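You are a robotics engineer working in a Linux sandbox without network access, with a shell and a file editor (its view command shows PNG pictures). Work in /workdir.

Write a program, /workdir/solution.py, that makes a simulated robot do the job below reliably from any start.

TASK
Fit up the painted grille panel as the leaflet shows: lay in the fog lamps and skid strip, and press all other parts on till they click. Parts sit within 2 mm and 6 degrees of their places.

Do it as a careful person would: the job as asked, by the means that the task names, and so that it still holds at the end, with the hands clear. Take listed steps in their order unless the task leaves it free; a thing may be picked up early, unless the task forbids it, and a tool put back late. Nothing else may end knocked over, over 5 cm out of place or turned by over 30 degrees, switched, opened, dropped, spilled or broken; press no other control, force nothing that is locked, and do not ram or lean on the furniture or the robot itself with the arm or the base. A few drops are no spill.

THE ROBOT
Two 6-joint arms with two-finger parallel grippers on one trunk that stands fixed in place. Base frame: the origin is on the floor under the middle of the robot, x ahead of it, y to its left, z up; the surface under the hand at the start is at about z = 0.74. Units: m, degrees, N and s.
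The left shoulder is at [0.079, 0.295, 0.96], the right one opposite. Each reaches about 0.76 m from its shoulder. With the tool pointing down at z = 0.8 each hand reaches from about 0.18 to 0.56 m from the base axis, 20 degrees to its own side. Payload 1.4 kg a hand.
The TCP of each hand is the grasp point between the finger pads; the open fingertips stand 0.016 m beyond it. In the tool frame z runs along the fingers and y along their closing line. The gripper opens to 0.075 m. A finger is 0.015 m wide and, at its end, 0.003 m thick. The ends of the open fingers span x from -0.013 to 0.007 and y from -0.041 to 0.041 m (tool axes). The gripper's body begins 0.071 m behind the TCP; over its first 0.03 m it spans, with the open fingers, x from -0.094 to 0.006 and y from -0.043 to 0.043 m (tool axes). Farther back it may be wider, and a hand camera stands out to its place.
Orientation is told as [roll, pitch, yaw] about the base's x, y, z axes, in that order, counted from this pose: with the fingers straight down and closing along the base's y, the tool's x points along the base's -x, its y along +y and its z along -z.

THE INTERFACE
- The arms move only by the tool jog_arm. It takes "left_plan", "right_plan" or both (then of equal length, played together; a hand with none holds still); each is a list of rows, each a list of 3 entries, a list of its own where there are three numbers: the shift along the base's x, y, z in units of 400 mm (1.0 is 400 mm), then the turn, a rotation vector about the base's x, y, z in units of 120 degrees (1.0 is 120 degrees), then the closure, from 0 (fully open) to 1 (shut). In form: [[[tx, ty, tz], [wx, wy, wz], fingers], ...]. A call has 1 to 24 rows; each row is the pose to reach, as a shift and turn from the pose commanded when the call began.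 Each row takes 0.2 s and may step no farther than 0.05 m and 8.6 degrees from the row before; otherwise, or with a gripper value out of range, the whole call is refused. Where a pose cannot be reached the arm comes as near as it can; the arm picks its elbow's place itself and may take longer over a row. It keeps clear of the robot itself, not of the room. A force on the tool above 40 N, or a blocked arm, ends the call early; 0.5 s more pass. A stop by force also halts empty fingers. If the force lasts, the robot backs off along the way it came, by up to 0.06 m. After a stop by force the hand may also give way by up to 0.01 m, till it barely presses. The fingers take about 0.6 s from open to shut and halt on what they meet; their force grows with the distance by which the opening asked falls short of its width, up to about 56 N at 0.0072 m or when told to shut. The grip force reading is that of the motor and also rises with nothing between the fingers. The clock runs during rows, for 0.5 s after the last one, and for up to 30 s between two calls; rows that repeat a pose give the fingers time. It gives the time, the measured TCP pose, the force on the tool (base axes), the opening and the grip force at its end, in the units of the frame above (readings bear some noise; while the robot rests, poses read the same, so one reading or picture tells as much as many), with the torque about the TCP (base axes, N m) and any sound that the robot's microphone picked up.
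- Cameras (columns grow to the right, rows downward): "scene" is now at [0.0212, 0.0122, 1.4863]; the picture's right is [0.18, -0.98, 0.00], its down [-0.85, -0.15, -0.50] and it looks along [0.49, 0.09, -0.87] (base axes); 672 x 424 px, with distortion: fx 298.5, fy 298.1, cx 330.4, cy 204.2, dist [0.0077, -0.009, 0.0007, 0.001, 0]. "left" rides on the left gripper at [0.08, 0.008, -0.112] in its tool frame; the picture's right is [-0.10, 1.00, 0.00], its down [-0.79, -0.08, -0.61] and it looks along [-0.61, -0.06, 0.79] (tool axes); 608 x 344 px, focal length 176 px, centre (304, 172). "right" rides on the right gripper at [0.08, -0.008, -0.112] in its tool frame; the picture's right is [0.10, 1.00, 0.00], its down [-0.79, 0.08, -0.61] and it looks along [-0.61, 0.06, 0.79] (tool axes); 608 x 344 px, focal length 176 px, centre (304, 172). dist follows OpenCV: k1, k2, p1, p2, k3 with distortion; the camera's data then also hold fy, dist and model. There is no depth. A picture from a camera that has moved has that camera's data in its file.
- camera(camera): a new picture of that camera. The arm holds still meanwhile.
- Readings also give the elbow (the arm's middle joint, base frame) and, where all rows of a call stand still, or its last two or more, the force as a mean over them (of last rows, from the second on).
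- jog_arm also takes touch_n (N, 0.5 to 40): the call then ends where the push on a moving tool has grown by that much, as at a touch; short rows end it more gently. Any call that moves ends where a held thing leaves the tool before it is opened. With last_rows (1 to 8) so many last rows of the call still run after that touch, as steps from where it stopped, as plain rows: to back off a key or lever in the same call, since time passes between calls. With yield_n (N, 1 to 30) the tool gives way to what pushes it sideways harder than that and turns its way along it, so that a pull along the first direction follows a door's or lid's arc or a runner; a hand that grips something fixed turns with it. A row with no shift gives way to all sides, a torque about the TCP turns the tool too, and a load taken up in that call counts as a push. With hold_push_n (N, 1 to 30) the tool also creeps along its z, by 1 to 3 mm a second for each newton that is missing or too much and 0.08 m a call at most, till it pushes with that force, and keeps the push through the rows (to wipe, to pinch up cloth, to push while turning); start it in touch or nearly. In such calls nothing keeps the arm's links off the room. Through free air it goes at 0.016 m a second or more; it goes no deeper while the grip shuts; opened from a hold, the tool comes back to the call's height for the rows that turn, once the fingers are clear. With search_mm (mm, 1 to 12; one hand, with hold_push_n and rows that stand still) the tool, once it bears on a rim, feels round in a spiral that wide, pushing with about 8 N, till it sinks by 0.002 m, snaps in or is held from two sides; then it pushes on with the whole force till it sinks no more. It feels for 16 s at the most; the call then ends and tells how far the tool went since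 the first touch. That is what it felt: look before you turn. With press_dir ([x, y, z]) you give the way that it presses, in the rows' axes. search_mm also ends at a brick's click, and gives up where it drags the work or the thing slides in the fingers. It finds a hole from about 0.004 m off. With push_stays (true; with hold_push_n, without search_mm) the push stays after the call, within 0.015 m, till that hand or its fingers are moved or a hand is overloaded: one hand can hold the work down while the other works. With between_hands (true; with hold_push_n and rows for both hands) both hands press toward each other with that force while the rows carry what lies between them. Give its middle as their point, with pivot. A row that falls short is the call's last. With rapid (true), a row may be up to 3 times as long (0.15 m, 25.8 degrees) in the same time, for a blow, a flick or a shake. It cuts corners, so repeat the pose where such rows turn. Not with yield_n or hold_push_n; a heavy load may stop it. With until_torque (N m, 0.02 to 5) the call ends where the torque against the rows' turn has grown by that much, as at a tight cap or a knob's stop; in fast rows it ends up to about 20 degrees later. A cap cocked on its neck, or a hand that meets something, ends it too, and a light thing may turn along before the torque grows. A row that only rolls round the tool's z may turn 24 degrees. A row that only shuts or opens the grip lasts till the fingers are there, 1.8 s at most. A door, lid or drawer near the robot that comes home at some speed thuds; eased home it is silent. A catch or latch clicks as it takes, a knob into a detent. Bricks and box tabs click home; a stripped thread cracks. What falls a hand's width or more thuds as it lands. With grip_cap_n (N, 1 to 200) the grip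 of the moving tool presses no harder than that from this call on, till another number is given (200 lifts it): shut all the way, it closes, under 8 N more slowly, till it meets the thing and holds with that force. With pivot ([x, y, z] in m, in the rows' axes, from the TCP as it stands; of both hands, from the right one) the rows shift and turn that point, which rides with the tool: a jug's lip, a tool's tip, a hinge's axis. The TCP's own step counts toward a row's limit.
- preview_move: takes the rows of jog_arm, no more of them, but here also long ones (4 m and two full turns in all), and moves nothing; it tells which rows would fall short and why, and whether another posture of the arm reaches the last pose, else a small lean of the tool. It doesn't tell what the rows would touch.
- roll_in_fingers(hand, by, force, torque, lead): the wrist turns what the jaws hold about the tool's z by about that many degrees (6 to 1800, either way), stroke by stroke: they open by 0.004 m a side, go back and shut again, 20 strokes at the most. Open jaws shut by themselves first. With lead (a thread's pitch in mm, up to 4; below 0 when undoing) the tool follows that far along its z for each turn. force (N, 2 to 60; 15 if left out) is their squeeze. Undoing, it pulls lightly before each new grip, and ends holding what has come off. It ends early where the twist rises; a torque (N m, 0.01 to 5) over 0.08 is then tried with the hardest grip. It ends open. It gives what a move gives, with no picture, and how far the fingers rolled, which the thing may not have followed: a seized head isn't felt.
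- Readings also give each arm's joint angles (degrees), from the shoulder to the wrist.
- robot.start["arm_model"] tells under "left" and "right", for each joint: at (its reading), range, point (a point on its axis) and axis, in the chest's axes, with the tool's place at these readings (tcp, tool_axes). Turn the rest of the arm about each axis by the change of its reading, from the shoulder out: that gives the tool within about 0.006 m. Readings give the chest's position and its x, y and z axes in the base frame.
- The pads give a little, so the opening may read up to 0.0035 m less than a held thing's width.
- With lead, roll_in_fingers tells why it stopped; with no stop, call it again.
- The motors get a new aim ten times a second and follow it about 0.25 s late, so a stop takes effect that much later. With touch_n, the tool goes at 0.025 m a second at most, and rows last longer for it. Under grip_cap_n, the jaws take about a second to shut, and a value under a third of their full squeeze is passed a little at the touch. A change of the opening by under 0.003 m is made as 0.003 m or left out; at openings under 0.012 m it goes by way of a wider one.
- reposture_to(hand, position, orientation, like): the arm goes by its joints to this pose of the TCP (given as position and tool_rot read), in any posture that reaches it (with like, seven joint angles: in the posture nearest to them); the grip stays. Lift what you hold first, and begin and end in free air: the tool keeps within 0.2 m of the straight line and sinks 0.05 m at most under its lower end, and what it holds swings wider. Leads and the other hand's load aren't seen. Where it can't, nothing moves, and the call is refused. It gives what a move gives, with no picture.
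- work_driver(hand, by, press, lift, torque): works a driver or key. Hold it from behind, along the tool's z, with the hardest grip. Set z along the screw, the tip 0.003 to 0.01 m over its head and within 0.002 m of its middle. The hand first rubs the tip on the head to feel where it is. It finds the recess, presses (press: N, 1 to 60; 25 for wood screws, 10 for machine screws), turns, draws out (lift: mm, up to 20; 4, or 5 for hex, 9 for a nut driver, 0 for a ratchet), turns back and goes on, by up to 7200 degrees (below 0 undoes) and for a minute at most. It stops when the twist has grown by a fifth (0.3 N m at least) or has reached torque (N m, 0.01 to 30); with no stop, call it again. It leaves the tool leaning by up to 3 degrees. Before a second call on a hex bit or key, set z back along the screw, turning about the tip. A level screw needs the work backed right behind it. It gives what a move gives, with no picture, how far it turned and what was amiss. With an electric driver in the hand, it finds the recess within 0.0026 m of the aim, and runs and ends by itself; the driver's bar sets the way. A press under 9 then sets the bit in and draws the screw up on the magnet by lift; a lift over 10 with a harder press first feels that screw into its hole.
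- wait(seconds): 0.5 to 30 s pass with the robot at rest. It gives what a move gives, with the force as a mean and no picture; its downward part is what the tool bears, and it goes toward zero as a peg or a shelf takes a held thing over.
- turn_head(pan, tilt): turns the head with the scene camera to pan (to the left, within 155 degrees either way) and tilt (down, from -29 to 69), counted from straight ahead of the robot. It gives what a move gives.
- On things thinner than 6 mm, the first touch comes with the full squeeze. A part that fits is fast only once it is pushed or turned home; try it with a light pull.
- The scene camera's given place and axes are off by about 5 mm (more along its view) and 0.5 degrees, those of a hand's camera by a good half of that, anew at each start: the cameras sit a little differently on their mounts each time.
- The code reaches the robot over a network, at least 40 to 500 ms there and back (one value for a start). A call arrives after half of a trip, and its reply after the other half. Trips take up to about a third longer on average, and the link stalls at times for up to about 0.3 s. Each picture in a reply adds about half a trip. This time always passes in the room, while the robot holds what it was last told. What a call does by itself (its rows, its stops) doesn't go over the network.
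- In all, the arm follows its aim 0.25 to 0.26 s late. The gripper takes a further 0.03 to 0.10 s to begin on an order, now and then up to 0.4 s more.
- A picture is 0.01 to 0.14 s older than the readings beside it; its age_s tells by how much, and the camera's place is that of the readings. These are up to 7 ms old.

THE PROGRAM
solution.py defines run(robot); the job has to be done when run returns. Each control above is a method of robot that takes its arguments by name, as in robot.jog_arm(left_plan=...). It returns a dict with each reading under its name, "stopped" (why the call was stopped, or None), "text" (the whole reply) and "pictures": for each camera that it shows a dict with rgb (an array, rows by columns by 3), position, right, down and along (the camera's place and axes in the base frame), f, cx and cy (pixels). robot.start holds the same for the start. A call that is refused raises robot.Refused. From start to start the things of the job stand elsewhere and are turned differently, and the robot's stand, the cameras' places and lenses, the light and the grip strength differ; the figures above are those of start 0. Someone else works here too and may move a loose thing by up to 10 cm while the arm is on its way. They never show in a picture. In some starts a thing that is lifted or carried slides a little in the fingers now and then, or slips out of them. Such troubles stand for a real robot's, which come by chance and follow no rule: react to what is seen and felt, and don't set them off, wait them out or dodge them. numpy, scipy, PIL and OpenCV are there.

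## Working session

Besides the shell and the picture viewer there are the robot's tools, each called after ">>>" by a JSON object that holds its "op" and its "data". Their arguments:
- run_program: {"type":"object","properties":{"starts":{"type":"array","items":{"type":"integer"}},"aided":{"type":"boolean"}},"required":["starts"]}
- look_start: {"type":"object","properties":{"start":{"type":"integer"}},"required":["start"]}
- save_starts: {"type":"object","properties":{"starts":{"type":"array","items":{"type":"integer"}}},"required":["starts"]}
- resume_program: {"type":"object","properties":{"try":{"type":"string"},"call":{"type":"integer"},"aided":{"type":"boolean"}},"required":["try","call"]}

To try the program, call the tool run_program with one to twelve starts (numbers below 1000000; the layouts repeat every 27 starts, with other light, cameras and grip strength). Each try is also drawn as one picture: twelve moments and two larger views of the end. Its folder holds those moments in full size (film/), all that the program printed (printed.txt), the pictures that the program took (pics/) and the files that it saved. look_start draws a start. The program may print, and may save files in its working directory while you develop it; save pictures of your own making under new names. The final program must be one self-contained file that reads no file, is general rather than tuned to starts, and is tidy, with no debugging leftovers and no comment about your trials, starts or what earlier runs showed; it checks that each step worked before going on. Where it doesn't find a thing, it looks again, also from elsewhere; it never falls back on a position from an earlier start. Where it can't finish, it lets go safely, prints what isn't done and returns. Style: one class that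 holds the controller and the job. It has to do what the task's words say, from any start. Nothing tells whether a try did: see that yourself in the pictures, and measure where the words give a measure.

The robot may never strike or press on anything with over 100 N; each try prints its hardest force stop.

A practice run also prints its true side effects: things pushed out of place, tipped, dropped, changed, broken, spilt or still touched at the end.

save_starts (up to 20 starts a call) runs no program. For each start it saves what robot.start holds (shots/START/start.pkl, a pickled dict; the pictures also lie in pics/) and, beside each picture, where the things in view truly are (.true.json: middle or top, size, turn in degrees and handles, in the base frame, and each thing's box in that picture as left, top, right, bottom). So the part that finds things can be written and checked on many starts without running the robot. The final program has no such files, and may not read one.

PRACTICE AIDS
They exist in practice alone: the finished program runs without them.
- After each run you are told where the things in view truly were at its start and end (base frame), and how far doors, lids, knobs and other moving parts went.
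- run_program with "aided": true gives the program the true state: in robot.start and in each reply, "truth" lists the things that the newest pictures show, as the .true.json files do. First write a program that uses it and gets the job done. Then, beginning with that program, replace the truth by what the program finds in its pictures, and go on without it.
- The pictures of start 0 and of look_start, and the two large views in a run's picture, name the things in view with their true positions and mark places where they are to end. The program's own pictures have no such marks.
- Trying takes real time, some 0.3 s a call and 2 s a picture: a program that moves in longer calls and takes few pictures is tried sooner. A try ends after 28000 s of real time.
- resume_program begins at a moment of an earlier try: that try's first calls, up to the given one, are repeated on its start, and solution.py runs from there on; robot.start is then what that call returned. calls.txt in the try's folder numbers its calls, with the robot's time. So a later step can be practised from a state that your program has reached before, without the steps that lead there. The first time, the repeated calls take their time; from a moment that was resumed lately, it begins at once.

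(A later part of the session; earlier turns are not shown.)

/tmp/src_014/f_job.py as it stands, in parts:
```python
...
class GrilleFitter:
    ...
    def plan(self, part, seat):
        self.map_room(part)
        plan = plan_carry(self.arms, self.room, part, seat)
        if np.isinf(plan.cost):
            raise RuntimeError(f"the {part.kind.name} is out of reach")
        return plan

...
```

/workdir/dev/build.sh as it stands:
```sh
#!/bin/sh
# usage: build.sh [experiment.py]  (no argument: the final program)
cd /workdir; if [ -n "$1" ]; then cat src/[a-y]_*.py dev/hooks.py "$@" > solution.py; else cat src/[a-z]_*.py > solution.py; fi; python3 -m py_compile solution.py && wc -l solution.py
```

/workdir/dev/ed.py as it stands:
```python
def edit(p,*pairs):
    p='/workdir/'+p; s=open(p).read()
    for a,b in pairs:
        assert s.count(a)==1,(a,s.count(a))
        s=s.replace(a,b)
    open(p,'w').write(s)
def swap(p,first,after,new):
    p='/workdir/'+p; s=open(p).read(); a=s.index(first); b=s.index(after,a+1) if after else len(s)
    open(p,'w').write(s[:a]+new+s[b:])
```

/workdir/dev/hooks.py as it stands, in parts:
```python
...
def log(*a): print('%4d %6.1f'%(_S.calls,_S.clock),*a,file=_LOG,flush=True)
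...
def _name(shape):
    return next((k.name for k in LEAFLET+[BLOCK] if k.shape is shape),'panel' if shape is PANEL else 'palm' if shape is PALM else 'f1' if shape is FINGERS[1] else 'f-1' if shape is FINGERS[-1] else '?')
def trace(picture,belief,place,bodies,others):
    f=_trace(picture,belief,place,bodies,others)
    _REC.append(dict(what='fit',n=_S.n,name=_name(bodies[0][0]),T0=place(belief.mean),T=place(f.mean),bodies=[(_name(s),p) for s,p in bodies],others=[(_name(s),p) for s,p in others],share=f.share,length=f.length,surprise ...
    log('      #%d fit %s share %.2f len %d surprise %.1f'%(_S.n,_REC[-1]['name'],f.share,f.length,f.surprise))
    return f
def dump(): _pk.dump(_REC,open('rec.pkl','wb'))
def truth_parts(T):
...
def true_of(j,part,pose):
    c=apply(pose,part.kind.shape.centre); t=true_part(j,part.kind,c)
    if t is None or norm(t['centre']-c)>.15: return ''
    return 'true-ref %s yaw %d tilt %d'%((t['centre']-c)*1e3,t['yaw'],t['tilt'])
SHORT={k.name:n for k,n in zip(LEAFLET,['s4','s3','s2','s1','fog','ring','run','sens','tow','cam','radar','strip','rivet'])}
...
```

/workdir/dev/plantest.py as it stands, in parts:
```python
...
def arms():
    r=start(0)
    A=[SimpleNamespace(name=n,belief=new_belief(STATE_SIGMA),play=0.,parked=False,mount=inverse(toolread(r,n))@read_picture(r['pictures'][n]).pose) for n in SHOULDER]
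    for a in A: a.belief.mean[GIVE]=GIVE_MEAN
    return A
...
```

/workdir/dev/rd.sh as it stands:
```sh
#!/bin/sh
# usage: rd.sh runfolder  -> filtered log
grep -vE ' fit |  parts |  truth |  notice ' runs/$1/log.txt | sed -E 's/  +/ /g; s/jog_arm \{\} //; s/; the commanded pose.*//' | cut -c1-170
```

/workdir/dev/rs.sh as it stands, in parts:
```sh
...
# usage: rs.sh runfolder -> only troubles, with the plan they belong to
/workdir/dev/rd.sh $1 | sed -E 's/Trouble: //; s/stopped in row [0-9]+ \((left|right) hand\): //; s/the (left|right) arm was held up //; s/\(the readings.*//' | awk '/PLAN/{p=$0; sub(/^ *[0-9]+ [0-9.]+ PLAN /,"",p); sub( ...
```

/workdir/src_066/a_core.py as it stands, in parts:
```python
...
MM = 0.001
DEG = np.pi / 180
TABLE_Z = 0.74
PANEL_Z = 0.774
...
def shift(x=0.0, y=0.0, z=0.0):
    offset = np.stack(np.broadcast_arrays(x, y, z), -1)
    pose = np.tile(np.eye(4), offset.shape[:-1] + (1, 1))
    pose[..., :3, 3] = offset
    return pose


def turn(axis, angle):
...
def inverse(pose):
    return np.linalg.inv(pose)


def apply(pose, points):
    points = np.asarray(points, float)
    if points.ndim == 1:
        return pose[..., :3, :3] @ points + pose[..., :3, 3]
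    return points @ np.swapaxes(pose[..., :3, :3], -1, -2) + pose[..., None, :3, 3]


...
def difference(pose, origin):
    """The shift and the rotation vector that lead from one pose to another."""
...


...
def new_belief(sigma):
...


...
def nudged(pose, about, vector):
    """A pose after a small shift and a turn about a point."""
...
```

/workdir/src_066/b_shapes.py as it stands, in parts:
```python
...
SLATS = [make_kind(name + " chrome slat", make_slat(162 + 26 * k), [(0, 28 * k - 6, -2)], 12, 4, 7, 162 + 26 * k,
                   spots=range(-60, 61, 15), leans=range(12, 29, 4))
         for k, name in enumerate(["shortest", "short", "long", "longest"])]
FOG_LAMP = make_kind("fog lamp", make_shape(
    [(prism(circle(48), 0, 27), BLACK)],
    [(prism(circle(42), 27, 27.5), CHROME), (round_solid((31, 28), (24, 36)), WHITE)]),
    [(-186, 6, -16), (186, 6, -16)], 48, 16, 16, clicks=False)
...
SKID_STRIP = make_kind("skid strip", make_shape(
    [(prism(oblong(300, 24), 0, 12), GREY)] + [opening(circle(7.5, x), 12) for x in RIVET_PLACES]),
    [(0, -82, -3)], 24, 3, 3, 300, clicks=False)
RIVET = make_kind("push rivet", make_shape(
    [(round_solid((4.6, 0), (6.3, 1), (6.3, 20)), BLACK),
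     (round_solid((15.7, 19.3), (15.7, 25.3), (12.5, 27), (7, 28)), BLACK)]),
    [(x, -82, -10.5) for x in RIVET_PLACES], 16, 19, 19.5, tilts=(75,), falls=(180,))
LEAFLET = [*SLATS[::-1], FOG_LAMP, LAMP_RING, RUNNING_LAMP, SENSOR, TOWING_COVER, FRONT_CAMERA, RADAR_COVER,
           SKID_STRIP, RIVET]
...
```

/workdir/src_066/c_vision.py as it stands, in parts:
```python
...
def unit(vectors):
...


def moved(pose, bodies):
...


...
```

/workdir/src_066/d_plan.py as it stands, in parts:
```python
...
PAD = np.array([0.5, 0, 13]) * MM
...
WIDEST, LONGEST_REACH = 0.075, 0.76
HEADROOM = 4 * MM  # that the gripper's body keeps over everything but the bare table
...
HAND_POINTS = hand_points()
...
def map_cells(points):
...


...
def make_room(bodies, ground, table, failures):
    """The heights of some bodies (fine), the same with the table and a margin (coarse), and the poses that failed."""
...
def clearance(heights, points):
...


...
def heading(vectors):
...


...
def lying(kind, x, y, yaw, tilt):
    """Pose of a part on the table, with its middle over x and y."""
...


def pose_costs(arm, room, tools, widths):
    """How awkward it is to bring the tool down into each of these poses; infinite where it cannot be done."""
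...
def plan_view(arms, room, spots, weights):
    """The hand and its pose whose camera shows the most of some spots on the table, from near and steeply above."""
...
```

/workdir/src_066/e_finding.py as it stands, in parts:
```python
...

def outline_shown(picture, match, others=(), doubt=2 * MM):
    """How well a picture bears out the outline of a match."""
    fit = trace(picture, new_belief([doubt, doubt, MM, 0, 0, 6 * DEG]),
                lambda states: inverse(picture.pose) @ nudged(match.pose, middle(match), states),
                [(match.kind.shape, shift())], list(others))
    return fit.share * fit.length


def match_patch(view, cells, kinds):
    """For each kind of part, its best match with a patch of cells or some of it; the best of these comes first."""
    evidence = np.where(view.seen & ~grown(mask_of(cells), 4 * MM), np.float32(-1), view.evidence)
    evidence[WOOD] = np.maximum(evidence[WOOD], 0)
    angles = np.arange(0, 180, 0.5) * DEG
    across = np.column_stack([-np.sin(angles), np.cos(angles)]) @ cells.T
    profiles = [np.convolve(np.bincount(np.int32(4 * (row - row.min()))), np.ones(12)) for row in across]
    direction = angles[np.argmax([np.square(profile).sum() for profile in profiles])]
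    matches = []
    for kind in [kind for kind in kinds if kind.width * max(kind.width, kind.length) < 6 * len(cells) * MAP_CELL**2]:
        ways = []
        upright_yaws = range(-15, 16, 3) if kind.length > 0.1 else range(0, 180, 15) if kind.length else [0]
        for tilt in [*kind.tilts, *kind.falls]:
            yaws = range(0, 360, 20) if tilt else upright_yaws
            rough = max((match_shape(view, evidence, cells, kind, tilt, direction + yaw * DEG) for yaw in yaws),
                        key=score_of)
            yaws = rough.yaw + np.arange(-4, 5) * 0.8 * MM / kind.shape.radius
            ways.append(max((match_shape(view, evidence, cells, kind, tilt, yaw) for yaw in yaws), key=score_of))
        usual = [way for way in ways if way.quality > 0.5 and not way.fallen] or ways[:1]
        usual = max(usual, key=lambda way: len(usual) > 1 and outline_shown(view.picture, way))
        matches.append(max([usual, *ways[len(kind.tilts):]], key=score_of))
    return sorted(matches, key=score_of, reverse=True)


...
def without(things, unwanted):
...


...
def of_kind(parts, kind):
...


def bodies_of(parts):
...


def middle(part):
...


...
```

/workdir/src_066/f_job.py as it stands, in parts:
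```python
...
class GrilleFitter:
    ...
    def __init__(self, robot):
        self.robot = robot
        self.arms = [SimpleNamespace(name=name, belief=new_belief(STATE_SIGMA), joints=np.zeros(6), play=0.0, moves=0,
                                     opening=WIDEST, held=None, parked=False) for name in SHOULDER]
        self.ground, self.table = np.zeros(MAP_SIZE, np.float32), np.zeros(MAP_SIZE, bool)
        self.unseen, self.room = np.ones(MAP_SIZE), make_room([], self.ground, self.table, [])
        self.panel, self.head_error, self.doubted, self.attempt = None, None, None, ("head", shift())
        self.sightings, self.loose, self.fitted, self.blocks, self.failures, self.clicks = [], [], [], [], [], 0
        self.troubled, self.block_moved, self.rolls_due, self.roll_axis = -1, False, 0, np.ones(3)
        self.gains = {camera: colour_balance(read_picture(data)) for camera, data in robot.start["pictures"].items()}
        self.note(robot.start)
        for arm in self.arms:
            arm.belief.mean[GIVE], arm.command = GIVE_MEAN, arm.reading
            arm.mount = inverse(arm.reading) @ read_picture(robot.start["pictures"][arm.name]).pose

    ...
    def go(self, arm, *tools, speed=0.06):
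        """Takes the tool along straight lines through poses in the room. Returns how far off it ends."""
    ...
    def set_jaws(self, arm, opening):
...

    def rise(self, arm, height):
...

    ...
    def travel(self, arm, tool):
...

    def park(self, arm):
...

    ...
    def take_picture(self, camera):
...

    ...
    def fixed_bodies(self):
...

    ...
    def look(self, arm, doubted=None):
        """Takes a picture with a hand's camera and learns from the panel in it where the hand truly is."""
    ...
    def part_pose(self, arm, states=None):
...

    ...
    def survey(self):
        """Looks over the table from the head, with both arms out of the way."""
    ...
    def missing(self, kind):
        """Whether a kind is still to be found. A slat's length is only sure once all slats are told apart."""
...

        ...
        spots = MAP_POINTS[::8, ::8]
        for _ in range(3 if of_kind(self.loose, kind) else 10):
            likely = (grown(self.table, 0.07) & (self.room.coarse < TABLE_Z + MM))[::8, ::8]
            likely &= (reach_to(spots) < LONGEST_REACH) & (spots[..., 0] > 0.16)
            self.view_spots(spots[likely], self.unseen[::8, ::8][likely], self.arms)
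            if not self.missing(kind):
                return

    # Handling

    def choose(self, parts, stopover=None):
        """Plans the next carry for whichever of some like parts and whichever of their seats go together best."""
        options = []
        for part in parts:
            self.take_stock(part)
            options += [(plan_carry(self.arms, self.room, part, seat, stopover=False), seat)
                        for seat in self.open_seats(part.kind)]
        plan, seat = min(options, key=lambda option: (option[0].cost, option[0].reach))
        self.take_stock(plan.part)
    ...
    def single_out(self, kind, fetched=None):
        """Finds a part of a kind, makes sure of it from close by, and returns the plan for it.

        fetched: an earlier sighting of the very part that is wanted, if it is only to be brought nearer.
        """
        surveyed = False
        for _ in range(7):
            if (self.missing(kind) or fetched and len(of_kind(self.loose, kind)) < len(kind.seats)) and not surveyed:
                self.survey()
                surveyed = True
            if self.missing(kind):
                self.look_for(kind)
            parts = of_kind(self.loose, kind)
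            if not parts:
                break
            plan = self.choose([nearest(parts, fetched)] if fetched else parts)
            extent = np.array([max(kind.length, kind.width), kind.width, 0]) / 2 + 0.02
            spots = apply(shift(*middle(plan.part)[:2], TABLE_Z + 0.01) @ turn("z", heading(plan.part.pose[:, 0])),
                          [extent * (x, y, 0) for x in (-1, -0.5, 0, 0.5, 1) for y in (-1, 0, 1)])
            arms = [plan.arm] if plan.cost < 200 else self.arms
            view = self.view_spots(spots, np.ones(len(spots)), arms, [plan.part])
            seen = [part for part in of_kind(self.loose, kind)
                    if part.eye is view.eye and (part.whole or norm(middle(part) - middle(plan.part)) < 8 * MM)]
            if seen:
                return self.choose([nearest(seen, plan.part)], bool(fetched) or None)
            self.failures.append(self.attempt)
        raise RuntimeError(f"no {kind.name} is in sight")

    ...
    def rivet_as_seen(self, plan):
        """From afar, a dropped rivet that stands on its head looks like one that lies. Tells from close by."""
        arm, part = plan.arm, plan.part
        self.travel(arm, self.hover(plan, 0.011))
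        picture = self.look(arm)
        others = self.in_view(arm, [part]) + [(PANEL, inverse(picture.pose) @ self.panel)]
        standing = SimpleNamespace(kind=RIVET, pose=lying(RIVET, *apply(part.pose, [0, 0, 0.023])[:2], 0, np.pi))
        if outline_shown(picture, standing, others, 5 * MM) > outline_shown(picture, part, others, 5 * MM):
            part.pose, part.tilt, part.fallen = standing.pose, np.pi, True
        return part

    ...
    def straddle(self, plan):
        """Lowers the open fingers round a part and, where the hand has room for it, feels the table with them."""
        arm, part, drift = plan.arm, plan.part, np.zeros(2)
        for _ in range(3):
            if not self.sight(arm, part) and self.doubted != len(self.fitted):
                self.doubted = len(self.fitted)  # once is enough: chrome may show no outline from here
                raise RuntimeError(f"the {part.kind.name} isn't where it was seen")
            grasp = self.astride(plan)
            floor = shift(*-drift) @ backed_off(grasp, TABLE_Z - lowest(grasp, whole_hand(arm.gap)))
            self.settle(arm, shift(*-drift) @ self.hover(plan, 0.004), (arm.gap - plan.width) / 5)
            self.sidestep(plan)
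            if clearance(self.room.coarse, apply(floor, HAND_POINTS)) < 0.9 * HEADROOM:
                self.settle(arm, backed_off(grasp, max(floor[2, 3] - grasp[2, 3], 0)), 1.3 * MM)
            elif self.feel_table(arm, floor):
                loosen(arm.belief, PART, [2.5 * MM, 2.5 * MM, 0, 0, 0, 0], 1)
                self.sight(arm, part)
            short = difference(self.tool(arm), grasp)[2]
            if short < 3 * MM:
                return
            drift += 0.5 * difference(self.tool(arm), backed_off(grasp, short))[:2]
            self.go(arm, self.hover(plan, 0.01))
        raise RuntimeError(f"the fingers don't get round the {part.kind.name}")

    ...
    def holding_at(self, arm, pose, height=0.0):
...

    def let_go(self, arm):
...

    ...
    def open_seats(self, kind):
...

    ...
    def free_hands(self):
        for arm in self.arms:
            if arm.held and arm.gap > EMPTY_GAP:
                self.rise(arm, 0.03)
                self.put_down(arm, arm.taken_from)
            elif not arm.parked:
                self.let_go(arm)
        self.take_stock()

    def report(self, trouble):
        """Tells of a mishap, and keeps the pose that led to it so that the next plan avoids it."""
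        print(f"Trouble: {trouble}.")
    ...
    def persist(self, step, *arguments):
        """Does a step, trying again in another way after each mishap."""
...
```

```bash
cd /workdir && cat > /tmp/e.py <<'EOF'
exec(open('/workdir/dev/ed.py').read())
swap('src/e_finding.py','def outline_shown','def match_patch','''def fit_outline(picture, kind, pose, others=(), doubt=2 * MM):
    """Fits a part's outline to a picture, starting from a pose. The score tells how well it is borne out."""
    centre = apply(pose, kind.shape.centre)
    fit = trace(picture, new_belief([doubt, doubt, MM, 0, 0, 6 * DEG]),
                lambda states: inverse(picture.pose) @ nudged(pose, centre, states),
                [(kind.shape, shift())], list(others))
    return SimpleNamespace(score=fit.share * fit.length, share=fit.share, pose=nudged(pose, centre, fit.mean))


def match_dropped(picture, room, part, others):
    """The best of many guesses at how a part has come to lie on the panel, if a picture bears one out."""
    kind, matches = part.kind, []
    for tilt in np.resize([*kind.tilts, *kind.falls], 120):
        yaw = room.random.normal(heading(part.pose[:, 0]), 0.02 / kind.shape.radius)
        pose = lying(kind, *room.random.normal(middle(part)[:2], 0.018), yaw, tilt)
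        level = np.percentile(room.fine[map_cells(apply(pose, kind.shape.points))], 70, method="nearest")
        if level > PANEL_Z - 2 * MM:
            matches.append(fit_outline(picture, kind, shift(z=level - TABLE_Z) @ pose, others, 6 * MM))
            matches[-1].tilt = tilt
    return max((match for match in matches if match.share > 0.55), key=score_of, default=None)


''')
edit('src/e_finding.py',('len(usual) > 1 and outline_shown(view.picture, way))','len(usual) > 1 and fit_outline(view.picture, kind, way.pose).score)'))
edit('src/f_job.py',
('''        standing = SimpleNamespace(kind=RIVET, pose=lying(RIVET, *apply(part.pose, [0, 0, 0.023])[:2], 0, np.pi))
        if outline_shown(picture, standing, others, 5 * MM) > outline_shown(picture, part, others, 5 * MM):
            part.pose, part.tilt, part.fallen = standing.pose, np.pi, True
''','''        as_seen, standing = (fit_outline(picture, RIVET, pose, others, 5 * MM)
                             for pose in (part.pose, lying(RIVET, *apply(part.pose, [0, 0, 0.023])[:2], 0, np.pi)))
        if standing.score > as_seen.score:
            part.pose, part.tilt, part.fallen = standing.pose, np.pi, True
'''),
('''        self.troubled, self.block_moved, self.rolls_due, self.roll_axis = -1, False, 0, np.ones(3)
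''','''        self.troubled, self.dropped, self.block_moved, self.rolls_due, self.roll_axis = -1, [], False, 0, np.ones(3)
'''),
('''    # Handling

''','''    def short_of(self, kind):
        return len(of_kind(self.loose, kind)) < len(self.open_seats(kind))

    def find_on_panel(self, part):
        """Looks for a dropped part on the panel, round where it left the fingers. Returns whether it lies there."""
        room, spots = self.room, apply(part.pose, part.kind.shape.points)
        self.room = make_room(bodies_of([part]), room.fine, self.table, self.failures)
        arm, tool = plan_view(self.arms, self.room, spots, np.ones(len(spots)))
        self.travel(arm, tool)
        picture = self.look(arm)
        match = match_dropped(picture, room, part, moved(inverse(picture.pose), self.fixed_bodies()))
        if match:
            part.pose, part.tilt, part.fallen = match.pose, match.tilt, match.tilt in part.kind.falls
        self.room = room
        return bool(match)

    # Handling

'''),
('''        surveyed = False
        for _ in range(7):
            if (self.missing(kind) or fetched and len(of_kind(self.loose, kind)) < len(kind.seats)) and not surveyed:
                self.survey()
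                surveyed = True
''','''        surveyed, dropped = False, of_kind(without(self.dropped, self.fitted), kind)
        for _ in range(7):
            if (self.missing(kind) or (fetched or dropped) and self.short_of(kind)) and not surveyed:
                self.survey()
                surveyed = True
                if dropped and self.short_of(kind) and self.find_on_panel(dropped[-1]):
                    return self.choose(dropped[-1:], bool(fetched) or None)
'''),
('''            elif not arm.parked:
                self.let_go(arm)
''','''            elif not arm.parked:
                if arm.held:
                    arm.held.pose = self.part_pose(arm)
                    self.dropped.append(arm.held)
                self.let_go(arm)
'''),
('''            if clearance(self.room.coarse, apply(floor, HAND_POINTS)) < 0.9 * HEADROOM:
''','''            if middle(part)[2] > PANEL_Z or clearance(self.room.coarse, apply(floor, HAND_POINTS)) < 0.9 * HEADROOM:
'''))
edit('dev/hooks.py',("def dump():",'''_md=match_dropped
def match_dropped(picture,room,part,others):
    global trace
    keep=trace; trace=_trace; t=_time.time()
    try: m=_md(picture,room,part,others)
    finally: trace=keep
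    _REC.append(dict(what='dropped',n=_S.n,pose=picture.pose,kind=part.kind.name,held=part.pose,others=[(_name(s),p) for s,p in others])); dump()
    log('ONPANEL #%d'%_S.n,part.kind.name,'held',middle(part)*1e3,true_of(None,part,part.pose),'=>',m and 'share %.2f score %.1f tilt %d %s'%(m.share,m.score,m.tilt/DEG,true_of(None,part,m.pose)),'%.0fs'%(_time.time()-t))
    return m
def dump():'''))
EOF
python3 /tmp/e.py && grep -n outline_shown src/*.py dev/hooks.py; cat > dev/t_3049.py <<'EOF'
CAP=1500
def body(j):
    at=j.arms[0].reading.copy()
    for arm in j.arms:
        arm.opening=arm.gap
        if arm.reading[2,3]<.9: j.rise(arm,.08)
    j.persist(j.survey)
    j.fitted=[SimpleNamespace(kind=k,pose=j.panel@k.seats[0],tilt=0) for k in LEAFLET[:5]]
    j.clicks=4; j.persist(j.survey)
    for arm in j.arms: j.persist(j.calibrate,arm)
    j.dropped=[SimpleNamespace(kind=FOG_LAMP,pose=shift(*apply(at,PAD))@shift(z=-.022),tilt=0,fallen=False,whole=True,worth=1,score=100,eye=np.ones(3))]
    j.fit(FOG_LAMP)
    for arm in j.arms: j.park(arm)
    j.take_picture('scene')
EOF
dev/build.sh dev/t_3049.py
```

```text
2069 solution.py
```

>>> {"op": "resume_program", "data": {"try": "067_start3049", "call": 257, "aided": true}}

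```text
start 3049: the program ran to its end; ended at 681 s after 72 calls; force stops 0; side effects: none; picture: runs/068_start3049/film.png
truly, at the start (base frame, m): fog lamp middle [0.32, 0.249, 0.758], turned -104.0 degrees; fog lamp middle [0.64, 0.049, 0.758], turned 2.0 degrees; skid strip middle [0.407, -0.623, 0.746], turned 156.0 degrees; longest chrome slat middle [0.262, -0.012, 0.747], turned -92.0 degrees; long chrome slat middle [0.304, -0.274, 0.747], turned 90.0 degrees; short chrome slat middle [0.266, -0.262, 0.747], turned -89.0 degrees; shortest chrome slat middle [0.349, -0.007, 0.747], turned -89.0 degrees; lamp ring middle [0.425, 0.166, 0.749], turned 22.0 degrees; lamp ring middle [0.285, 0.163, 0.749], turned 124.0 degrees; running lamp middle [0.451, 0.241, 0.749], turned -174.0 degrees; running lamp middle [0.358, 0.33, 0.749], turned -154.0 degrees; parking sensor middle [0.21, -0.352, 0.75], turned 68.0 degrees; parking sensor middle [0.644, -0.299, 0.75], turned 166.0 degrees; radar cover middle [0.65, -0.118, 0.748], turned 140.0 degrees; front camera middle [0.595, -0.459, 0.751], turned -15.0 degrees; towing eye cover middle [0.642, -0.411, 0.748], turned -93.0 degrees
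truly, at the end (base frame, m): fog lamp middle [0.483, 0.038, 0.776], turned -78.0 degrees; fog lamp middle [0.465, -0.333, 0.776], turned -150.0 degrees; skid strip middle [0.407, -0.623, 0.746], turned 156.0 degrees; longest chrome slat middle [0.546, -0.151, 0.779], turned 87.0 degrees; long chrome slat middle [0.518, -0.15, 0.779], turned 87.0 degrees; short chrome slat middle [0.49, -0.149, 0.779], turned -93.0 degrees; shortest chrome slat middle [0.462, -0.147, 0.779], turned -93.0 degrees; lamp ring middle [0.425, 0.166, 0.749], turned 22.0 degrees; lamp ring middle [0.285, 0.163, 0.749], turned 124.0 degrees; running lamp middle [0.451, 0.241, 0.749], turned -174.0 degrees; running lamp middle [0.358, 0.33, 0.749], turned -154.0 degrees; parking sensor middle [0.21, -0.352, 0.75], turned 68.0 degrees; parking sensor middle [0.644, -0.299, 0.75], turned 166.0 degrees; radar cover middle [0.455, -0.509, 0.749], turned 133.0 degrees; front camera middle [0.595, -0.459, 0.751], turned -15.0 degrees; towing eye cover middle [0.642, -0.411, 0.748], turned -93.0 degrees
```

```bash
cd /workdir && dev/rd.sh 068_start3049 | cut -c1-200 | tail -22
```

```text
 0 0.0 GAINS {'left': array([118., 107., 100.], dtype=float32), 'right': array([102., 100., 102.], dtype=float32), 'scene': array([101., 100., 101.], dtype=float32)}
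 6 533.7 SURVEY #1 {'s4': -1, 's3': -1, 's2': -1, 's1': -1, 'fog': -2} extra 0 block 1
 8 541.0 SURVEY #2 {'fog': -1} extra 0 block 1
 40 619.8 SURVEY #15 {'fog': -1} extra 0 block 1
 43 632.5 ONPANEL #16 fog lamp held [523.9 -41.2 835.6] true-ref [ 21.1 41.2 -43.6] yaw -39 tilt 0 => share 0.79 score 28.5 tilt 0 true-ref [-3.9 5.1 0.7] yaw -39 tilt 0 
 43 632.5 PLAN fog right cost 7 at [548.9 -5.1] [ 0 -28 32] -> [ 0 -28 -78] w48 seat #16 true-ref [-3.9 5.1 0.7] yaw -39 tilt 0
 47 645.2 sight #17 [-0.6 -2.2 7.4 0.2 0.3 -0.1] true-ref [-6.4 4.4 0.7] yaw -39 tilt 0
 52 651.1 picked #18 gap 47.2 grip [-0.8 0.3 -1.5 -0.1 -0.6 -0.1] true-ref [-6.8 3.7 0.1] yaw -39 tilt 0
 55 659.2 #19 at [-4.4 -3.1 28.7 -0.6 1. -0. ] Fz -0 true-ref [-7.8 12.8 29. ] yaw -149 tilt 1
 57 660.5 #20 at [-2.3 -2.2 17.3 -0.4 0.5 -0. ] Fz -1 true-ref [-6.8 10.8 17. ] yaw -149 tilt 1
 61 668.9 #21 at [ 3.1 -0.2 5.3 -0.2 -0. -0.7] Fz 0 true-ref [-3.8 5.8 5. ] yaw -150 tilt 1
 63 670.4 #22 at [ 3.1 -0.1 0.3 -0.4 -0. -0.6] Fz 3 true-ref [-2.8 5.8 -0. ] yaw -150 tilt 0
 63 670.4 inserted fog
 68 681.0 END fitted 6 clicks 4 fails 0 real 552 cpu 22
```

```bash
cd /workdir && cat > /tmp/e.py <<'EOF'
exec(open('/workdir/dev/ed.py').read())
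edit('src/f_job.py',
('''                if arm.held:
                    arm.held.pose = self.part_pose(arm)
                    self.dropped.append(arm.held)
''','''                if arm.held:  # the hand has gone on a little since the part left it
                    back = np.clip(difference(arm.taken_from, self.part_pose(arm))[:2], -0.02, 0.02)
                    arm.held.pose = shift(*back) @ self.part_pose(arm)
                    self.dropped.append(arm.held)
'''))
EOF
python3 /tmp/e.py; grep ONPANEL runs/068_start3049/log.txt | rev | cut -c1-8 | rev; cat > dev/t_drop.py <<'EOF'
CAP=3300
def body(j):
    rng=np.random.default_rng(int(abs(j.arms[0].reading[1,3])*1e6))
    j.persist(j.survey)
    for arm in j.arms: j.persist(j.calibrate,arm)
    ins=j.insert; due=[0]; tries=[0]
    def insert(plan):
        if not due[0]: return ins(plan)
        due[0]=0; arm=plan.arm; kind=plan.part.kind
        for _ in range(200):
            u=rng.uniform(-1,1)*(.06 if kind.length>.1 else .2); v=rng.uniform(-.085,-.04 if kind.length>.1 else .085)
            p=apply(j.panel,[u,v,.025]); pose=shift(*(p-plan.end[:3,3]))@plan.end@turn('z',rng.normal(0,.1))
            if pose_costs(arm,j.room,j.holding_at(arm,pose)[None],plan.width)[0]<40: break
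        else: return ins(plan)
        j.travel(arm,j.holding_at(arm,pose)); j.set_jaws(arm,min(arm.gap+.012,WIDEST))
        on=.035*unit(difference(pose,arm.taken_from)[:2])
        j.rise(arm,.02); j.go(arm,shift(*on)@j.tool(arm)); j.set_jaws(arm,0); log('FORCED DROP',SHORT[kind.name],round(u*1e3),round(v*1e3),'gap %.1f'%(arm.gap*1e3))
        raise RuntimeError('dropped')
    j.insert=insert
    rep=j.report
    def report(t):
        rep(t); tries[0]+=1
        if tries[0]>3: tries[0]=0; raise KeyError
    j.report=report
    lf=j.look_for
    j.look_for=lambda kind: None if of_kind(j.dropped,kind) else lf(kind)
    for kind in LEAFLET:
        due[0]=kind not in SLATS[1:] and rng.random()<(.5 if kind is SLATS[0] or kind is SKID_STRIP else .8); tries[0]=0; was=due[0]
        try: j.fit(kind); log('RESULT',SHORT[kind.name],'dropped' if was else '-','OK',tries[0])
        except (RuntimeError,KeyError):
            log('RESULT',SHORT[kind.name],'dropped' if was else '-','FAIL'); tries[0]=0; j.persist(j.free_hands); j.clicks=sum(p.kind.clicks for p in j.fitted)
    for arm in j.arms: j.park(arm)
    j.take_picture('scene')
EOF
dev/build.sh dev/t_drop.py
```

```text
2089 solution.pybash: rev: command not found
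bash: rev: command not found
```

>>> {"op": "run_program", "data": {"starts": [4214,4219,4225,4227,4231,4233], "aided": true}}

```text
start 4214: the program ran to its end; ended at 2268 s after 904 calls; force stops 0; side effects: grille rivet0 on the floor; picture: runs/069_start4214/film.png
truly, at the start (base frame, m): fog lamp middle [0.622, 0.053, 0.758], turned 76.0 degrees; fog lamp middle [0.505, 0.275, 0.758], turned 63.0 degrees; skid strip middle [0.567, -0.399, 0.746], turned -12.0 degrees; longest chrome slat middle [0.292, 0.1, 0.747], turned -75.0 degrees; long chrome slat middle [0.333, -0.155, 0.747], turned -85.0 degrees; short chrome slat middle [0.281, -0.146, 0.747], turned -94.0 degrees; shortest chrome slat middle [0.239, 0.069, 0.747], turned -90.0 degrees; lamp ring middle [0.429, 0.486, 0.749], turned -76.0 degrees; lamp ring middle [0.424, 0.357, 0.749], turned -1.0 degrees; running lamp middle [0.638, 0.343, 0.749], turned 78.0 degrees; running lamp middle [0.317, 0.309, 0.749], turned -162.0 degrees; parking sensor middle [0.463, -0.266, 0.75], turned -155.0 degrees; parking sensor middle [0.535, -0.561, 0.75], turned -81.0 degrees; radar cover middle [0.355, -0.531, 0.748], turned -90.0 degrees; front camera middle [0.381, -0.246, 0.751], turned 37.0 degrees; towing eye cover middle [0.534, -0.256, 0.748], turned 147.0 degrees
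truly, at the end (base frame, m): fog lamp middle [0.622, 0.053, 0.758], turned 76.0 degrees; fog lamp middle [0.505, 0.275, 0.758], turned 63.0 degrees; skid strip middle [0.324, -0.041, 0.746], turned 115.0 degrees; longest chrome slat middle [0.551, 0.005, 0.779], turned -85.0 degrees; long chrome slat middle [0.523, 0.003, 0.779], turned -85.0 degrees; short chrome slat middle [0.481, 0.0, 0.771], turned 95.0 degrees; shortest chrome slat middle [0.397, 0.034, 0.78], turned -103.0 degrees; lamp ring middle [0.429, 0.486, 0.749], turned -76.0 degrees; lamp ring middle [0.424, 0.357, 0.749], turned -1.0 degrees; running lamp middle [0.664, 0.34, 0.748], turned 77.0 degrees; running lamp middle [0.329, 0.374, 0.749], turned -151.0 degrees; parking sensor middle [0.463, -0.266, 0.75], turned -155.0 degrees; parking sensor middle [0.535, -0.561, 0.75], turned -81.0 degrees; radar cover middle [0.544, -0.171, 0.786], turned -89.0 degrees; front camera middle [0.429, -0.006, 0.775], turned 95.0 degrees; towing eye cover middle [0.534, -0.256, 0.748], turned 147.0 degrees

start 4219: the program ran to its end; ended at 3081 s after 1389 calls; force stops 0; side effects: none; picture: runs/069_start4219/film.png
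truly, at the start (base frame, m): fog lamp middle [0.342, 0.456, 0.758], turned 154.0 degrees; fog lamp middle [0.443, 0.267, 0.758], turned 149.0 degrees; skid strip middle [0.462, -0.454, 0.746], turned 2.0 degrees; longest chrome slat middle [0.248, 0.104, 0.747], turned -78.0 degrees; long chrome slat middle [0.47, -0.252, 0.747], turned 179.0 degrees; short chrome slat middle [0.33, -0.093, 0.747], turned -94.0 degrees; shortest chrome slat middle [0.332, 0.103, 0.747], turned -88.0 degrees; lamp ring middle [0.643, 0.251, 0.749], turned 165.0 degrees; lamp ring middle [0.504, 0.454, 0.749], turned -157.0 degrees; running lamp middle [0.336, 0.236, 0.749], turned -9.0 degrees; running lamp middle [0.359, 0.367, 0.749], turned -58.0 degrees; parking sensor middle [0.242, -0.101, 0.75], turned -69.0 degrees; parking sensor middle [0.679, -0.275, 0.75], turned -143.0 degrees; radar cover middle [0.264, -0.243, 0.748], turned 6.0 degrees; front camera middle [0.625, -0.076, 0.751], turned 13.0 degrees; towing eye cover middle [0.257, -0.176, 0.748], turned -154.0 degrees
truly, at the end (base frame, m): fog lamp middle [0.463, 0.187, 0.776], turned -74.0 degrees; fog lamp middle [0.443, 0.267, 0.758], turned 149.0 degrees; skid strip middle [0.448, -0.458, 0.746], turned 1.0 degrees; longest chrome slat middle [0.533, 0.0, 0.779], turned -90.0 degrees; long chrome slat middle [0.505, 0.0, 0.779], turned -90.0 degrees; short chrome slat middle [0.477, 0.0, 0.779], turned -90.0 degrees; shortest chrome slat middle [0.449, 0.0, 0.779], turned -90.0 degrees; lamp ring middle [0.643, 0.251, 0.749], turned 165.0 degrees; lamp ring middle [0.463, 0.186, 0.783], turned -163.0 degrees; running lamp middle [0.391, 0.105, 0.782], turned -142.0 degrees; running lamp middle [0.359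, 0.367, 0.749], turned -58.0 degrees; parking sensor middle [0.425, -0.123, 0.772], turned -126.0 degrees; parking sensor middle [0.679, -0.275, 0.75], turned -143.0 degrees; radar cover middle [0.412, 0.061, 0.775], turned 90.0 degrees; front camera middle [0.411, 0.001, 0.775], turned 89.0 degrees; towing eye cover middle [0.278, 0.081, 0.756], turned -9.0 degrees

start 4225: the program ran to its end; ended at 2739 s after 1098 calls; force stops 0; side effects: none; picture: runs/069_start4225/film.png
truly, at the start (base frame, m): fog lamp middle [0.481, 0.292, 0.758], turned -177.0 degrees; fog lamp middle [0.67, 0.464, 0.758], turned 7.0 degrees; skid strip middle [0.421, -0.425, 0.746], turned 178.0 degrees; longest chrome slat middle [0.266, 0.289, 0.747], turned 93.0 degrees; long chrome slat middle [0.313, -0.129, 0.747], turned -98.0 degrees; short chrome slat middle [0.269, 0.044, 0.747], turned -100.0 degrees; shortest chrome slat middle [0.343, 0.092, 0.747], turned -70.0 degrees; lamp ring middle [0.643, 0.21, 0.749], turned 6.0 degrees; lamp ring middle [0.479, 0.469, 0.749], turned -46.0 degrees; running lamp middle [0.387, 0.268, 0.749], turned 16.0 degrees; running lamp middle [0.578, 0.315, 0.749], turned 79.0 degrees; parking sensor middle [0.365, -0.238, 0.75], turned -92.0 degrees; parking sensor middle [0.554, -0.512, 0.75], turned 80.0 degrees; radar cover middle [0.61, -0.277, 0.748], turned -154.0 degrees; front camera middle [0.494, -0.291, 0.751], turned -12.0 degrees; towing eye cover middle [0.625, -0.407, 0.748], turned -89.0 degrees
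truly, at the end (base frame, m): fog lamp middle [0.481, 0.292, 0.758], turned -177.0 degrees; fog lamp middle [0.67, 0.464, 0.758], turned 7.0 degrees; skid strip middle [0.421, -0.446, 0.758], turned 176.0 degrees; longest chrome slat middle [0.554, -0.003, 0.779], turned 87.0 degrees; long chrome slat middle [0.526, -0.002, 0.779], turned -93.0 degrees; short chrome slat middle [0.498, -0.001, 0.779], turned -93.0 degrees; shortest chrome slat middle [0.368, -0.447, 0.746], turned 177.0 degrees; lamp ring middle [0.643, 0.21, 0.749], turned 6.0 degrees; lamp ring middle [0.479, 0.469, 0.749], turned -46.0 degrees; running lamp middle [0.424, 0.286, 0.748], turned -77.0 degrees; running lamp middle [0.343, 0.36, 0.749], turned -135.0 degrees; parking sensor middle [0.365, -0.238, 0.75], turned -92.0 degrees; parking sensor middle [0.554, -0.512, 0.75], turned 80.0 degrees; radar cover middle [0.435, 0.056, 0.783], turned -98.0 degrees; front camera middle [0.433, 0.002, 0.775], turned 87.0 degrees; towing eye cover middle [0.625, -0.407, 0.748], turned -89.0 degrees

start 4227: the program ran to its end; ended at 2868 s after 1237 calls; force stops 0; side effects: none; picture: runs/069_start4227/film.png
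truly, at the start (base frame, m): fog lamp middle [0.48, 0.266, 0.758], turned 5.0 degrees; fog lamp middle [0.558, 0.471, 0.758], turned 21.0 degrees; skid strip middle [0.421, -0.467, 0.746], turned 3.0 degrees; longest chrome slat middle [0.216, 0.063, 0.747], turned 103.0 degrees; long chrome slat middle [0.331, -0.133, 0.747], turned -94.0 degrees; short chrome slat middle [0.276, -0.211, 0.747], turned 101.0 degrees; shortest chrome slat middle [0.291, 0.147, 0.747], turned -73.0 degrees; lamp ring middle [0.561, 0.365, 0.749], turned -132.0 degrees; lamp ring middle [0.599, 0.147, 0.749], turned -143.0 degrees; running lamp middle [0.327, 0.289, 0.749], turned -39.0 degrees; running lamp middle [0.233, 0.314, 0.749], turned 43.0 degrees; parking sensor middle [0.642, -0.077, 0.75], turned -99.0 degrees; parking sensor middle [0.517, -0.527, 0.75], turned -59.0 degrees; radar cover middle [0.452, -0.32, 0.748], turned -34.0 degrees; front camera middle [0.381, -0.28, 0.751], turned -117.0 degrees; towing eye cover middle [0.68, -0.329, 0.748], turned 170.0 degrees
truly, at the end (base frame, m): fog lamp middle [0.445, 0.157, 0.776], turned -9.0 degrees; fog lamp middle [0.558, 0.471, 0.758], turned 21.0 degrees; skid strip middle [0.268, -0.103, 0.746], turned 99.0 degrees; longest chrome slat middle [0.527, -0.025, 0.779], turned 93.0 degrees; long chrome slat middle [0.499, -0.027, 0.779], turned -87.0 degrees; short chrome slat middle [0.471, -0.028, 0.779], turned 93.0 degrees; shortest chrome slat middle [0.443, -0.03, 0.779], turned -87.0 degrees; lamp ring middle [0.445, 0.157, 0.783], turned -145.0 degrees; lamp ring middle [0.599, 0.147, 0.749], turned -143.0 degrees; running lamp middle [0.482, 0.161, 0.783], turned -81.0 degrees; running lamp middle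 [0.51, 0.162, 0.776], turned 93.0 degrees; parking sensor middle [0.642, -0.077, 0.75], turned -99.0 degrees; parking sensor middle [0.368, 0.013, 0.781], turned -91.0 degrees; radar cover middle [0.414, -0.16, 0.782], turned -86.0 degrees; front camera middle [0.405, -0.032, 0.775], turned 93.0 degrees; towing eye cover middle [0.409, -0.092, 0.775], turned -3.0 degrees

start 4231: the program ran to its end; ended at 2331 s after 933 calls; force stops 1, the hardest at 40 N; side effects: none; picture: runs/069_start4231/film.png
truly, at the start (base frame, m): fog lamp middle [0.29, 0.223, 0.758], turned -10.0 degrees; fog lamp middle [0.31, 0.313, 0.758], turned 0.0 degrees; skid strip middle [0.407, -0.52, 0.746], turned 1.0 degrees; longest chrome slat middle [0.242, 0.027, 0.747], turned -94.0 degrees; long chrome slat middle [0.295, -0.239, 0.747], turned -87.0 degrees; short chrome slat middle [0.234, -0.229, 0.747], turned -92.0 degrees; shortest chrome slat middle [0.315, 0.079, 0.747], turned 103.0 degrees; lamp ring middle [0.449, 0.263, 0.749], turned -108.0 degrees; lamp ring middle [0.558, 0.237, 0.749], turned -163.0 degrees; running lamp middle [0.38, 0.367, 0.749], turned 106.0 degrees; running lamp middle [0.476, 0.392, 0.749], turned -1.0 degrees; parking sensor middle [0.68, -0.429, 0.75], turned -116.0 degrees; radar cover middle [0.455, -0.403, 0.748], turned 104.0 degrees; front camera middle [0.427, -0.584, 0.751], turned 94.0 degrees; towing eye cover middle [0.297, -0.045, 0.748], turned -49.0 degrees; push rivet middle [0.353, -0.339, 0.746], turned -34.0 degrees
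truly, at the end (base frame, m): fog lamp middle [0.462, -0.27, 0.776], turned 5.0 degrees; fog lamp middle [0.31, 0.313, 0.758], turned 0.0 degrees; skid strip middle [0.372, -0.085, 0.777], turned -89.0 degrees; longest chrome slat middle [0.532, -0.083, 0.779], turned 91.0 degrees; long chrome slat middle [0.504, -0.083, 0.779], turned -89.0 degrees; short chrome slat middle [0.476, -0.084, 0.779], turned -89.0 degrees; shortest chrome slat middle [0.448, -0.084, 0.779], turned -89.0 degrees; lamp ring middle [0.449, 0.263, 0.749], turned -108.0 degrees; lamp ring middle [0.458, 0.102, 0.783], turned 112.0 degrees; running lamp middle [0.455, 0.023, 0.787], turned 102.0 degrees; running lamp middle [0.476, 0.392, 0.749], turned -1.0 degrees; parking sensor middle [0.426, -0.208, 0.772], turned -86.0 degrees; parking sensor middle [0.307, -0.089, 0.75], turned 177.0 degrees; radar cover middle [0.409, -0.024, 0.775], turned 91.0 degrees; front camera middle [0.527, 0.093, 0.782], turned -88.0 degrees; towing eye cover middle [0.411, -0.144, 0.775], turned 80.0 degrees

start 4233: the program ran to its end; ended at 2767 s after 1141 calls; force stops 0; side effects: none; picture: runs/069_start4233/film.png
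truly, at the start (base frame, m): fog lamp middle [0.523, 0.491, 0.758], turned -163.0 degrees; fog lamp middle [0.585, 0.307, 0.758], turned 121.0 degrees; skid strip middle [0.503, -0.423, 0.746], turned -170.0 degrees; longest chrome slat middle [0.265, 0.175, 0.747], turned -82.0 degrees; long chrome slat middle [0.36, -0.095, 0.747], turned -90.0 degrees; short chrome slat middle [0.231, 0.102, 0.747], turned -88.0 degrees; shortest chrome slat middle [0.326, 0.114, 0.747], turned -84.0 degrees; lamp ring middle [0.607, 0.404, 0.749], turned -91.0 degrees; lamp ring middle [0.363, 0.496, 0.749], turned 35.0 degrees; running lamp middle [0.264, 0.343, 0.749], turned -143.0 degrees; running lamp middle [0.423, 0.397, 0.749], turned -95.0 degrees; parking sensor middle [0.596, 0.145, 0.75], turned 77.0 degrees; parking sensor middle [0.689, -0.169, 0.75], turned 36.0 degrees; radar cover middle [0.311, -0.207, 0.748], turned 77.0 degrees; front camera middle [0.633, -0.008, 0.751], turned -158.0 degrees; towing eye cover middle [0.612, -0.065, 0.748], turned 42.0 degrees
truly, at the end (base frame, m): fog lamp middle [0.448, 0.245, 0.776], turned 122.0 degrees; fog lamp middle [0.585, 0.307, 0.758], turned 121.0 degrees; skid strip middle [0.381, 0.05, 0.777], turned -84.0 degrees; longest chrome slat middle [0.54, 0.068, 0.779], turned -84.0 degrees; long chrome slat middle [0.513, 0.065, 0.779], turned -84.0 degrees; short chrome slat middle [0.485, 0.062, 0.779], turned -84.0 degrees; shortest chrome slat middle [0.457, 0.059, 0.779], turned -84.0 degrees; lamp ring middle [0.448, 0.245, 0.783], turned -150.0 degrees; lamp ring middle [0.429, -0.011, 0.783], turned 162.0 degrees; running lamp middle [0.513, 0.254, 0.776], turned 97.0 degrees; running lamp middle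 [0.291, -0.063, 0.748], turned 147.0 degrees; parking sensor middle [0.283, 0.197, 0.75], turned -82.0 degrees; parking sensor middle [0.419, 0.179, 0.772], turned 88.0 degrees; radar cover middle [0.44, 0.193, 0.785], turned 133.0 degrees; front camera middle [0.419, 0.054, 0.775], turned 96.0 degrees; towing eye cover middle [0.426, -0.005, 0.775], turned 137.0 degrees
```

```bash
cd /workdir; for d in runs/069*; do echo "== $d"; grep -E "RESULT|ONPANEL|Traceback|Error" $d/log.txt | sed -E 's/  +/ /g; s/^ *[0-9]+ [0-9.]+ //; s/held \[[^]]*\] true-ref/off/; s/yaw -?[0-9]+ //g; s/ONPANEL //; s/RESULT /=> /; s/true-ref //; s/share /sh/; s/score /sc/; s/tilt /t/g; s/\.[0-9]([] ])/\1/g' | grep -v -- "- OK" | cut -c1-110; done
```

```text
== runs/069_start4214
#46 shortest chrome slat off [ -9 -22 -43] t0 => sh0.95 sc39 t0 [-69 -28 0] t0 10s
#49 shortest chrome slat off [-69 -28 0] t0 => sh0.76 sc51 t0 [-72 14 -11] t0 18s
#52 shortest chrome slat off [-72 14 -11] t0 => sh0.83 sc48 t0 [-74 27 0] t0 16s
=> s1 dropped FAIL
=> fog dropped FAIL
=> ring dropped FAIL
=> run dropped FAIL
=> sens - FAIL
=> tow dropped FAIL
#143 radar cover off [ -3 -19 -34] t60 => sh0.62 sc27 t0 [ 4 -9 3] t60 8s
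#146 radar cover off [ 4 -9 3] t60 => sh0.61 sc30 t0 [ 4 -9 3] t60 13s
#149 radar cover off [ 2 -9 4] t90 => sh0.55 sc21 t0 [-22 -5 4] t90 10s
=> radar dropped FAIL
#156 skid strip off [ -6 -23 -29] t13 => sh0.73 sc109 t0 [ 6 -8 11] t13 15s
#159 skid strip off [ 2 -5 11] t13 => sh0.70 sc122 t0 [-1 -9 12] t13 14s
#162 skid strip off [-1 -9 15] t86 => None 14s
=> strip dropped FAIL
#189 push rivet held [520 199 833. ] => sh0.77 sc9 t75 5s
=> rivet dropped FAIL
== runs/069_start4219
#54 shortest chrome slat off [ 8 10 -44] t0 => sh0.86 sc78 t0 [ 1. -0 1] t0 10s
=> s1 dropped OK 1
#67 fog lamp off [ 13 15 -42] t0 => sh0.92 sc19 t0 [0 0 0] t0 5s
=> fog dropped OK 1
#79 lamp ring off [-13. 4 -38] t13 => sh0.77 sc29 t0 [ 1. -1 6. ] t13 10s
=> ring dropped OK 1
#94 running lamp off [ 24 15 -46] t90 => sh0.64 sc22 t78 [-16 11 0] t90 10s
#98 running lamp off [-25 8 0] t67 => sh0.64 sc31 t78 [-48 38 -12] t67 8s
#101 running lamp off [-54 34 -12] t67 => sh0.66 sc31 t78 [-50 53 -12] t67 8s
=> run dropped FAIL
#117 towing eye cover held [389 -34. 828] => sh1.00 sc5 t0 4s
#120 towing eye cover held [401. -37 781] => sh0.91 sc6 t0 4s
#123 towing eye cover held [399 -38 781] => None 5s
=> tow dropped FAIL
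=> strip - FAIL
== runs/069_start4225
#45 shortest chrome slat off [-12 9 -45] t76 => sh0.74 sc62 t0 [-6 2 2. ] t76 19s
#48 shortest chrome slat off [ -1 -41 0. ] t90 => None 14s
#50 shortest chrome slat off [ -1 -41 0. ] t90 => sh0.88 sc89 t0 [-4 4 -4] t90 9s
=> s1 dropped FAIL
=> fog dropped FAIL
=> ring dropped FAIL
=> run - FAIL
=> sens - FAIL
=> tow dropped FAIL
#104 front camera off [-18. 9 -32] t0 => sh0.96 sc31 t0 [-2 1 -0] t0 5s
=> cam dropped OK 1
#117 radar cover off [-12 -9 -42] t29 => sh0.59 sc19 t0 [-36 9 1] t29 11s
#120 radar cover off [-41. 5 1] t29 => None 7s
#122 radar cover off [-41. 5 1] t29 => sh0.64 sc15 t0 [33 42 2] t29 7s
=> radar dropped FAIL
=> strip - FAIL
=> rivet dropped OK 1
== runs/069_start4227
#57 fog lamp off [-13 14 -42] t0 => sh0.81 sc29 t0 [-7 0 0] t0 6s
#60 fog lamp off [-7 0 0] t0 => sh0.96 sc56 t0 [-7 -0 0] t0 12s
=> fog dropped OK 2
#72 lamp ring off [ -6 8 -45] t0 => sh0.99 sc50 t0 [-6 0 3] t0 11s
=> ring dropped OK 1
#85 running lamp off [ 16 2 -45] t180 => None 7s
=> run dropped OK 1
#100 parking sensor off [-38 -17 -44] t77 => sh0.75 sc8 t180 [ -3 -19 -3. ] t77 3s
#103 parking sensor off [ -3 -19 -3. ] t77 => sh0.78 sc9 t77 [-35 -41. -2] t77 5s
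#106 parking sensor off [-35 -41. -2] t77 => sh1.00 sc6 t77 [-39 -45 -3. ] t77 4s
=> sens dropped FAIL
#113 towing eye cover off [ -4 -1 -41] t0 => sh1.00 sc6 t0 [-20 4 0] t0 3s
#116 towing eye cover off [-26 25 0] t0 => sh1.00 sc6 t0 [-26 24 1] t0 3s
#121 towing eye cover off [-26 24 1] t0 => sh1.00 sc7 t0 [-4 -1 1] t0 3s
=> tow dropped OK 3
#138 front camera off [-24. -11. -31.] t0 => sh0.99 sc27 t0 [-5 0 -0] t0 8s
=> cam dropped OK 1
#151 radar cover off [-13 -60 -43] t180 => sh0.64 sc18 t0 [-32 -84 0] t180 8s
#154 radar cover off [-36 -85 0] t180 => None 8s
#156 radar cover off [-36 -85 0] t180 => None 7s
=> radar dropped FAIL
=> strip - FAIL
#251 push rivet held [463 -73 831] => sh0.97 sc7 t75 2s
#255 push rivet held [470 -73. 792] => sh0.87 sc5 t180 3s
#258 push rivet held [466 -96 787] => sh0.84 sc10 t75 2s
=> rivet dropped FAIL
== runs/069_start4231
#53 shortest chrome slat off [ -2 7 -45] t0 => sh0.82 sc78 t0 [ 0 -2. 1] t0 10s
=> s1 dropped OK 2
#66 fog lamp off [ 3 9 -43. ] t0 => sh0.98 sc33 t0 [-0 -1 0] t0 6s
=> fog dropped OK 1
#89 running lamp off [ -0 29 -41] t64 => sh0.56 sc22 t0 [ 5 -0 4] t64 7s
#92 running lamp off [ 5 -0 4] t64 => sh0.64 sc8 t78 [-30 29 -6] t64 8s
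#95 running lamp off [-30 29 -6] t64 => sh0.77 sc26 t78 [-64 25 -7. ] t64 12s
=> run dropped FAIL
#102 parking sensor held [438 37 828] => sh0.67 sc9 t77 4s
=> sens dropped OK 1
#119 towing eye cover off [-13 -15 -29] t0 => sh0.85 sc25 t0 [ 0 -1 -1] t0 5s
#122 towing eye cover off [ 0 -1 -1] t0 => sh0.62 sc14 t0 [ 0 -0 -0] t0 5s
=> tow dropped OK 2
#141 front camera off [ 19. 48 -50] t93 => sh0.72 sc13 t73 [ 7. 72 -15] t93 9s
#144 front camera off [ 7. 72 -15] t93 => sh0.78 sc19 t90 [ 1 66. -13] t93 6s
#147 front camera off [ 1 66. -13] t93 => sh0.82 sc19 t73 [ 4 90 -13] t93 7s
=> cam dropped FAIL
#154 radar cover off [ -0 -19 -40] t8 => sh0.67 sc26 t0 [-0 -0 3] t8 7s
=> radar dropped OK 1
#175 skid strip off [-23 -17. -43] t1 => sh0.66 sc88 t0 [ 0 -0 -0] t1 13s
=> strip dropped OK 1
#194 push rivet held [ 455. -125 832] => sh0.76 sc7 t75 4s
#198 push rivet held [ 481 -121 792] => sh0.81 sc7 t75 3s
#202 push rivet held [ 462 -135 792] => sh0.91 sc6 t75 4s
=> rivet dropped FAIL
== runs/069_start4233
#57 fog lamp off [ 2 15 -46] t0 => sh0.81 sc20 t0 [-3 -1 0] t0 5s
=> fog dropped OK 1
#69 lamp ring off [ 2 10 -35] t16 => sh0.72 sc27 t0 [-4 1. 6] t16 10s
#72 lamp ring off [-4 1. 6] t16 => sh0.62 sc26 t0 [-4 1 7] t16 10s
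#84 lamp ring off [-7. -0 6] t14 => None 15s
=> ring dropped OK 3
=> run dropped OK 1
#117 parking sensor off [-29 2 -47] t114 => sh0.71 sc8 t180 [-13 3 -15] t114 4s
#119 parking sensor off [-13 3 -15] t114 => sh0.81 sc10 t77 [-12 -3 -2] t114 4s
=> sens dropped OK 2
#146 towing eye cover off [-29 14 -5. ] t0 => sh1.00 sc5 t0 [ 2. 37 -6] t0 5s
#149 towing eye cover off [ 2. 37 -6] t0 => sh1.00 sc6 t0 [ 2 53 -6] t0 4s
#154 towing eye cover off [ 2 53 -6] t0 => sh1.00 sc8 t0 [ 0 62 -6] t0 3s
=> tow - FAIL
#176 radar cover off [ -2 -28 -41] t60 => None 8s
#178 radar cover off [ -2 -28 -41] t60 => None 7s
#180 radar cover off [ -2 -28 -41] t60 => None 8s
=> radar dropped FAIL
#224 push rivet held [433 95 830] => sh0.80 sc11 t180 3s
#227 push rivet held [419. 79 798] => sh1.00 sc11 t75 4s
#231 push rivet held [449 130 779] => sh0.86 sc8 t75 3s
=> rivet dropped FAIL
```

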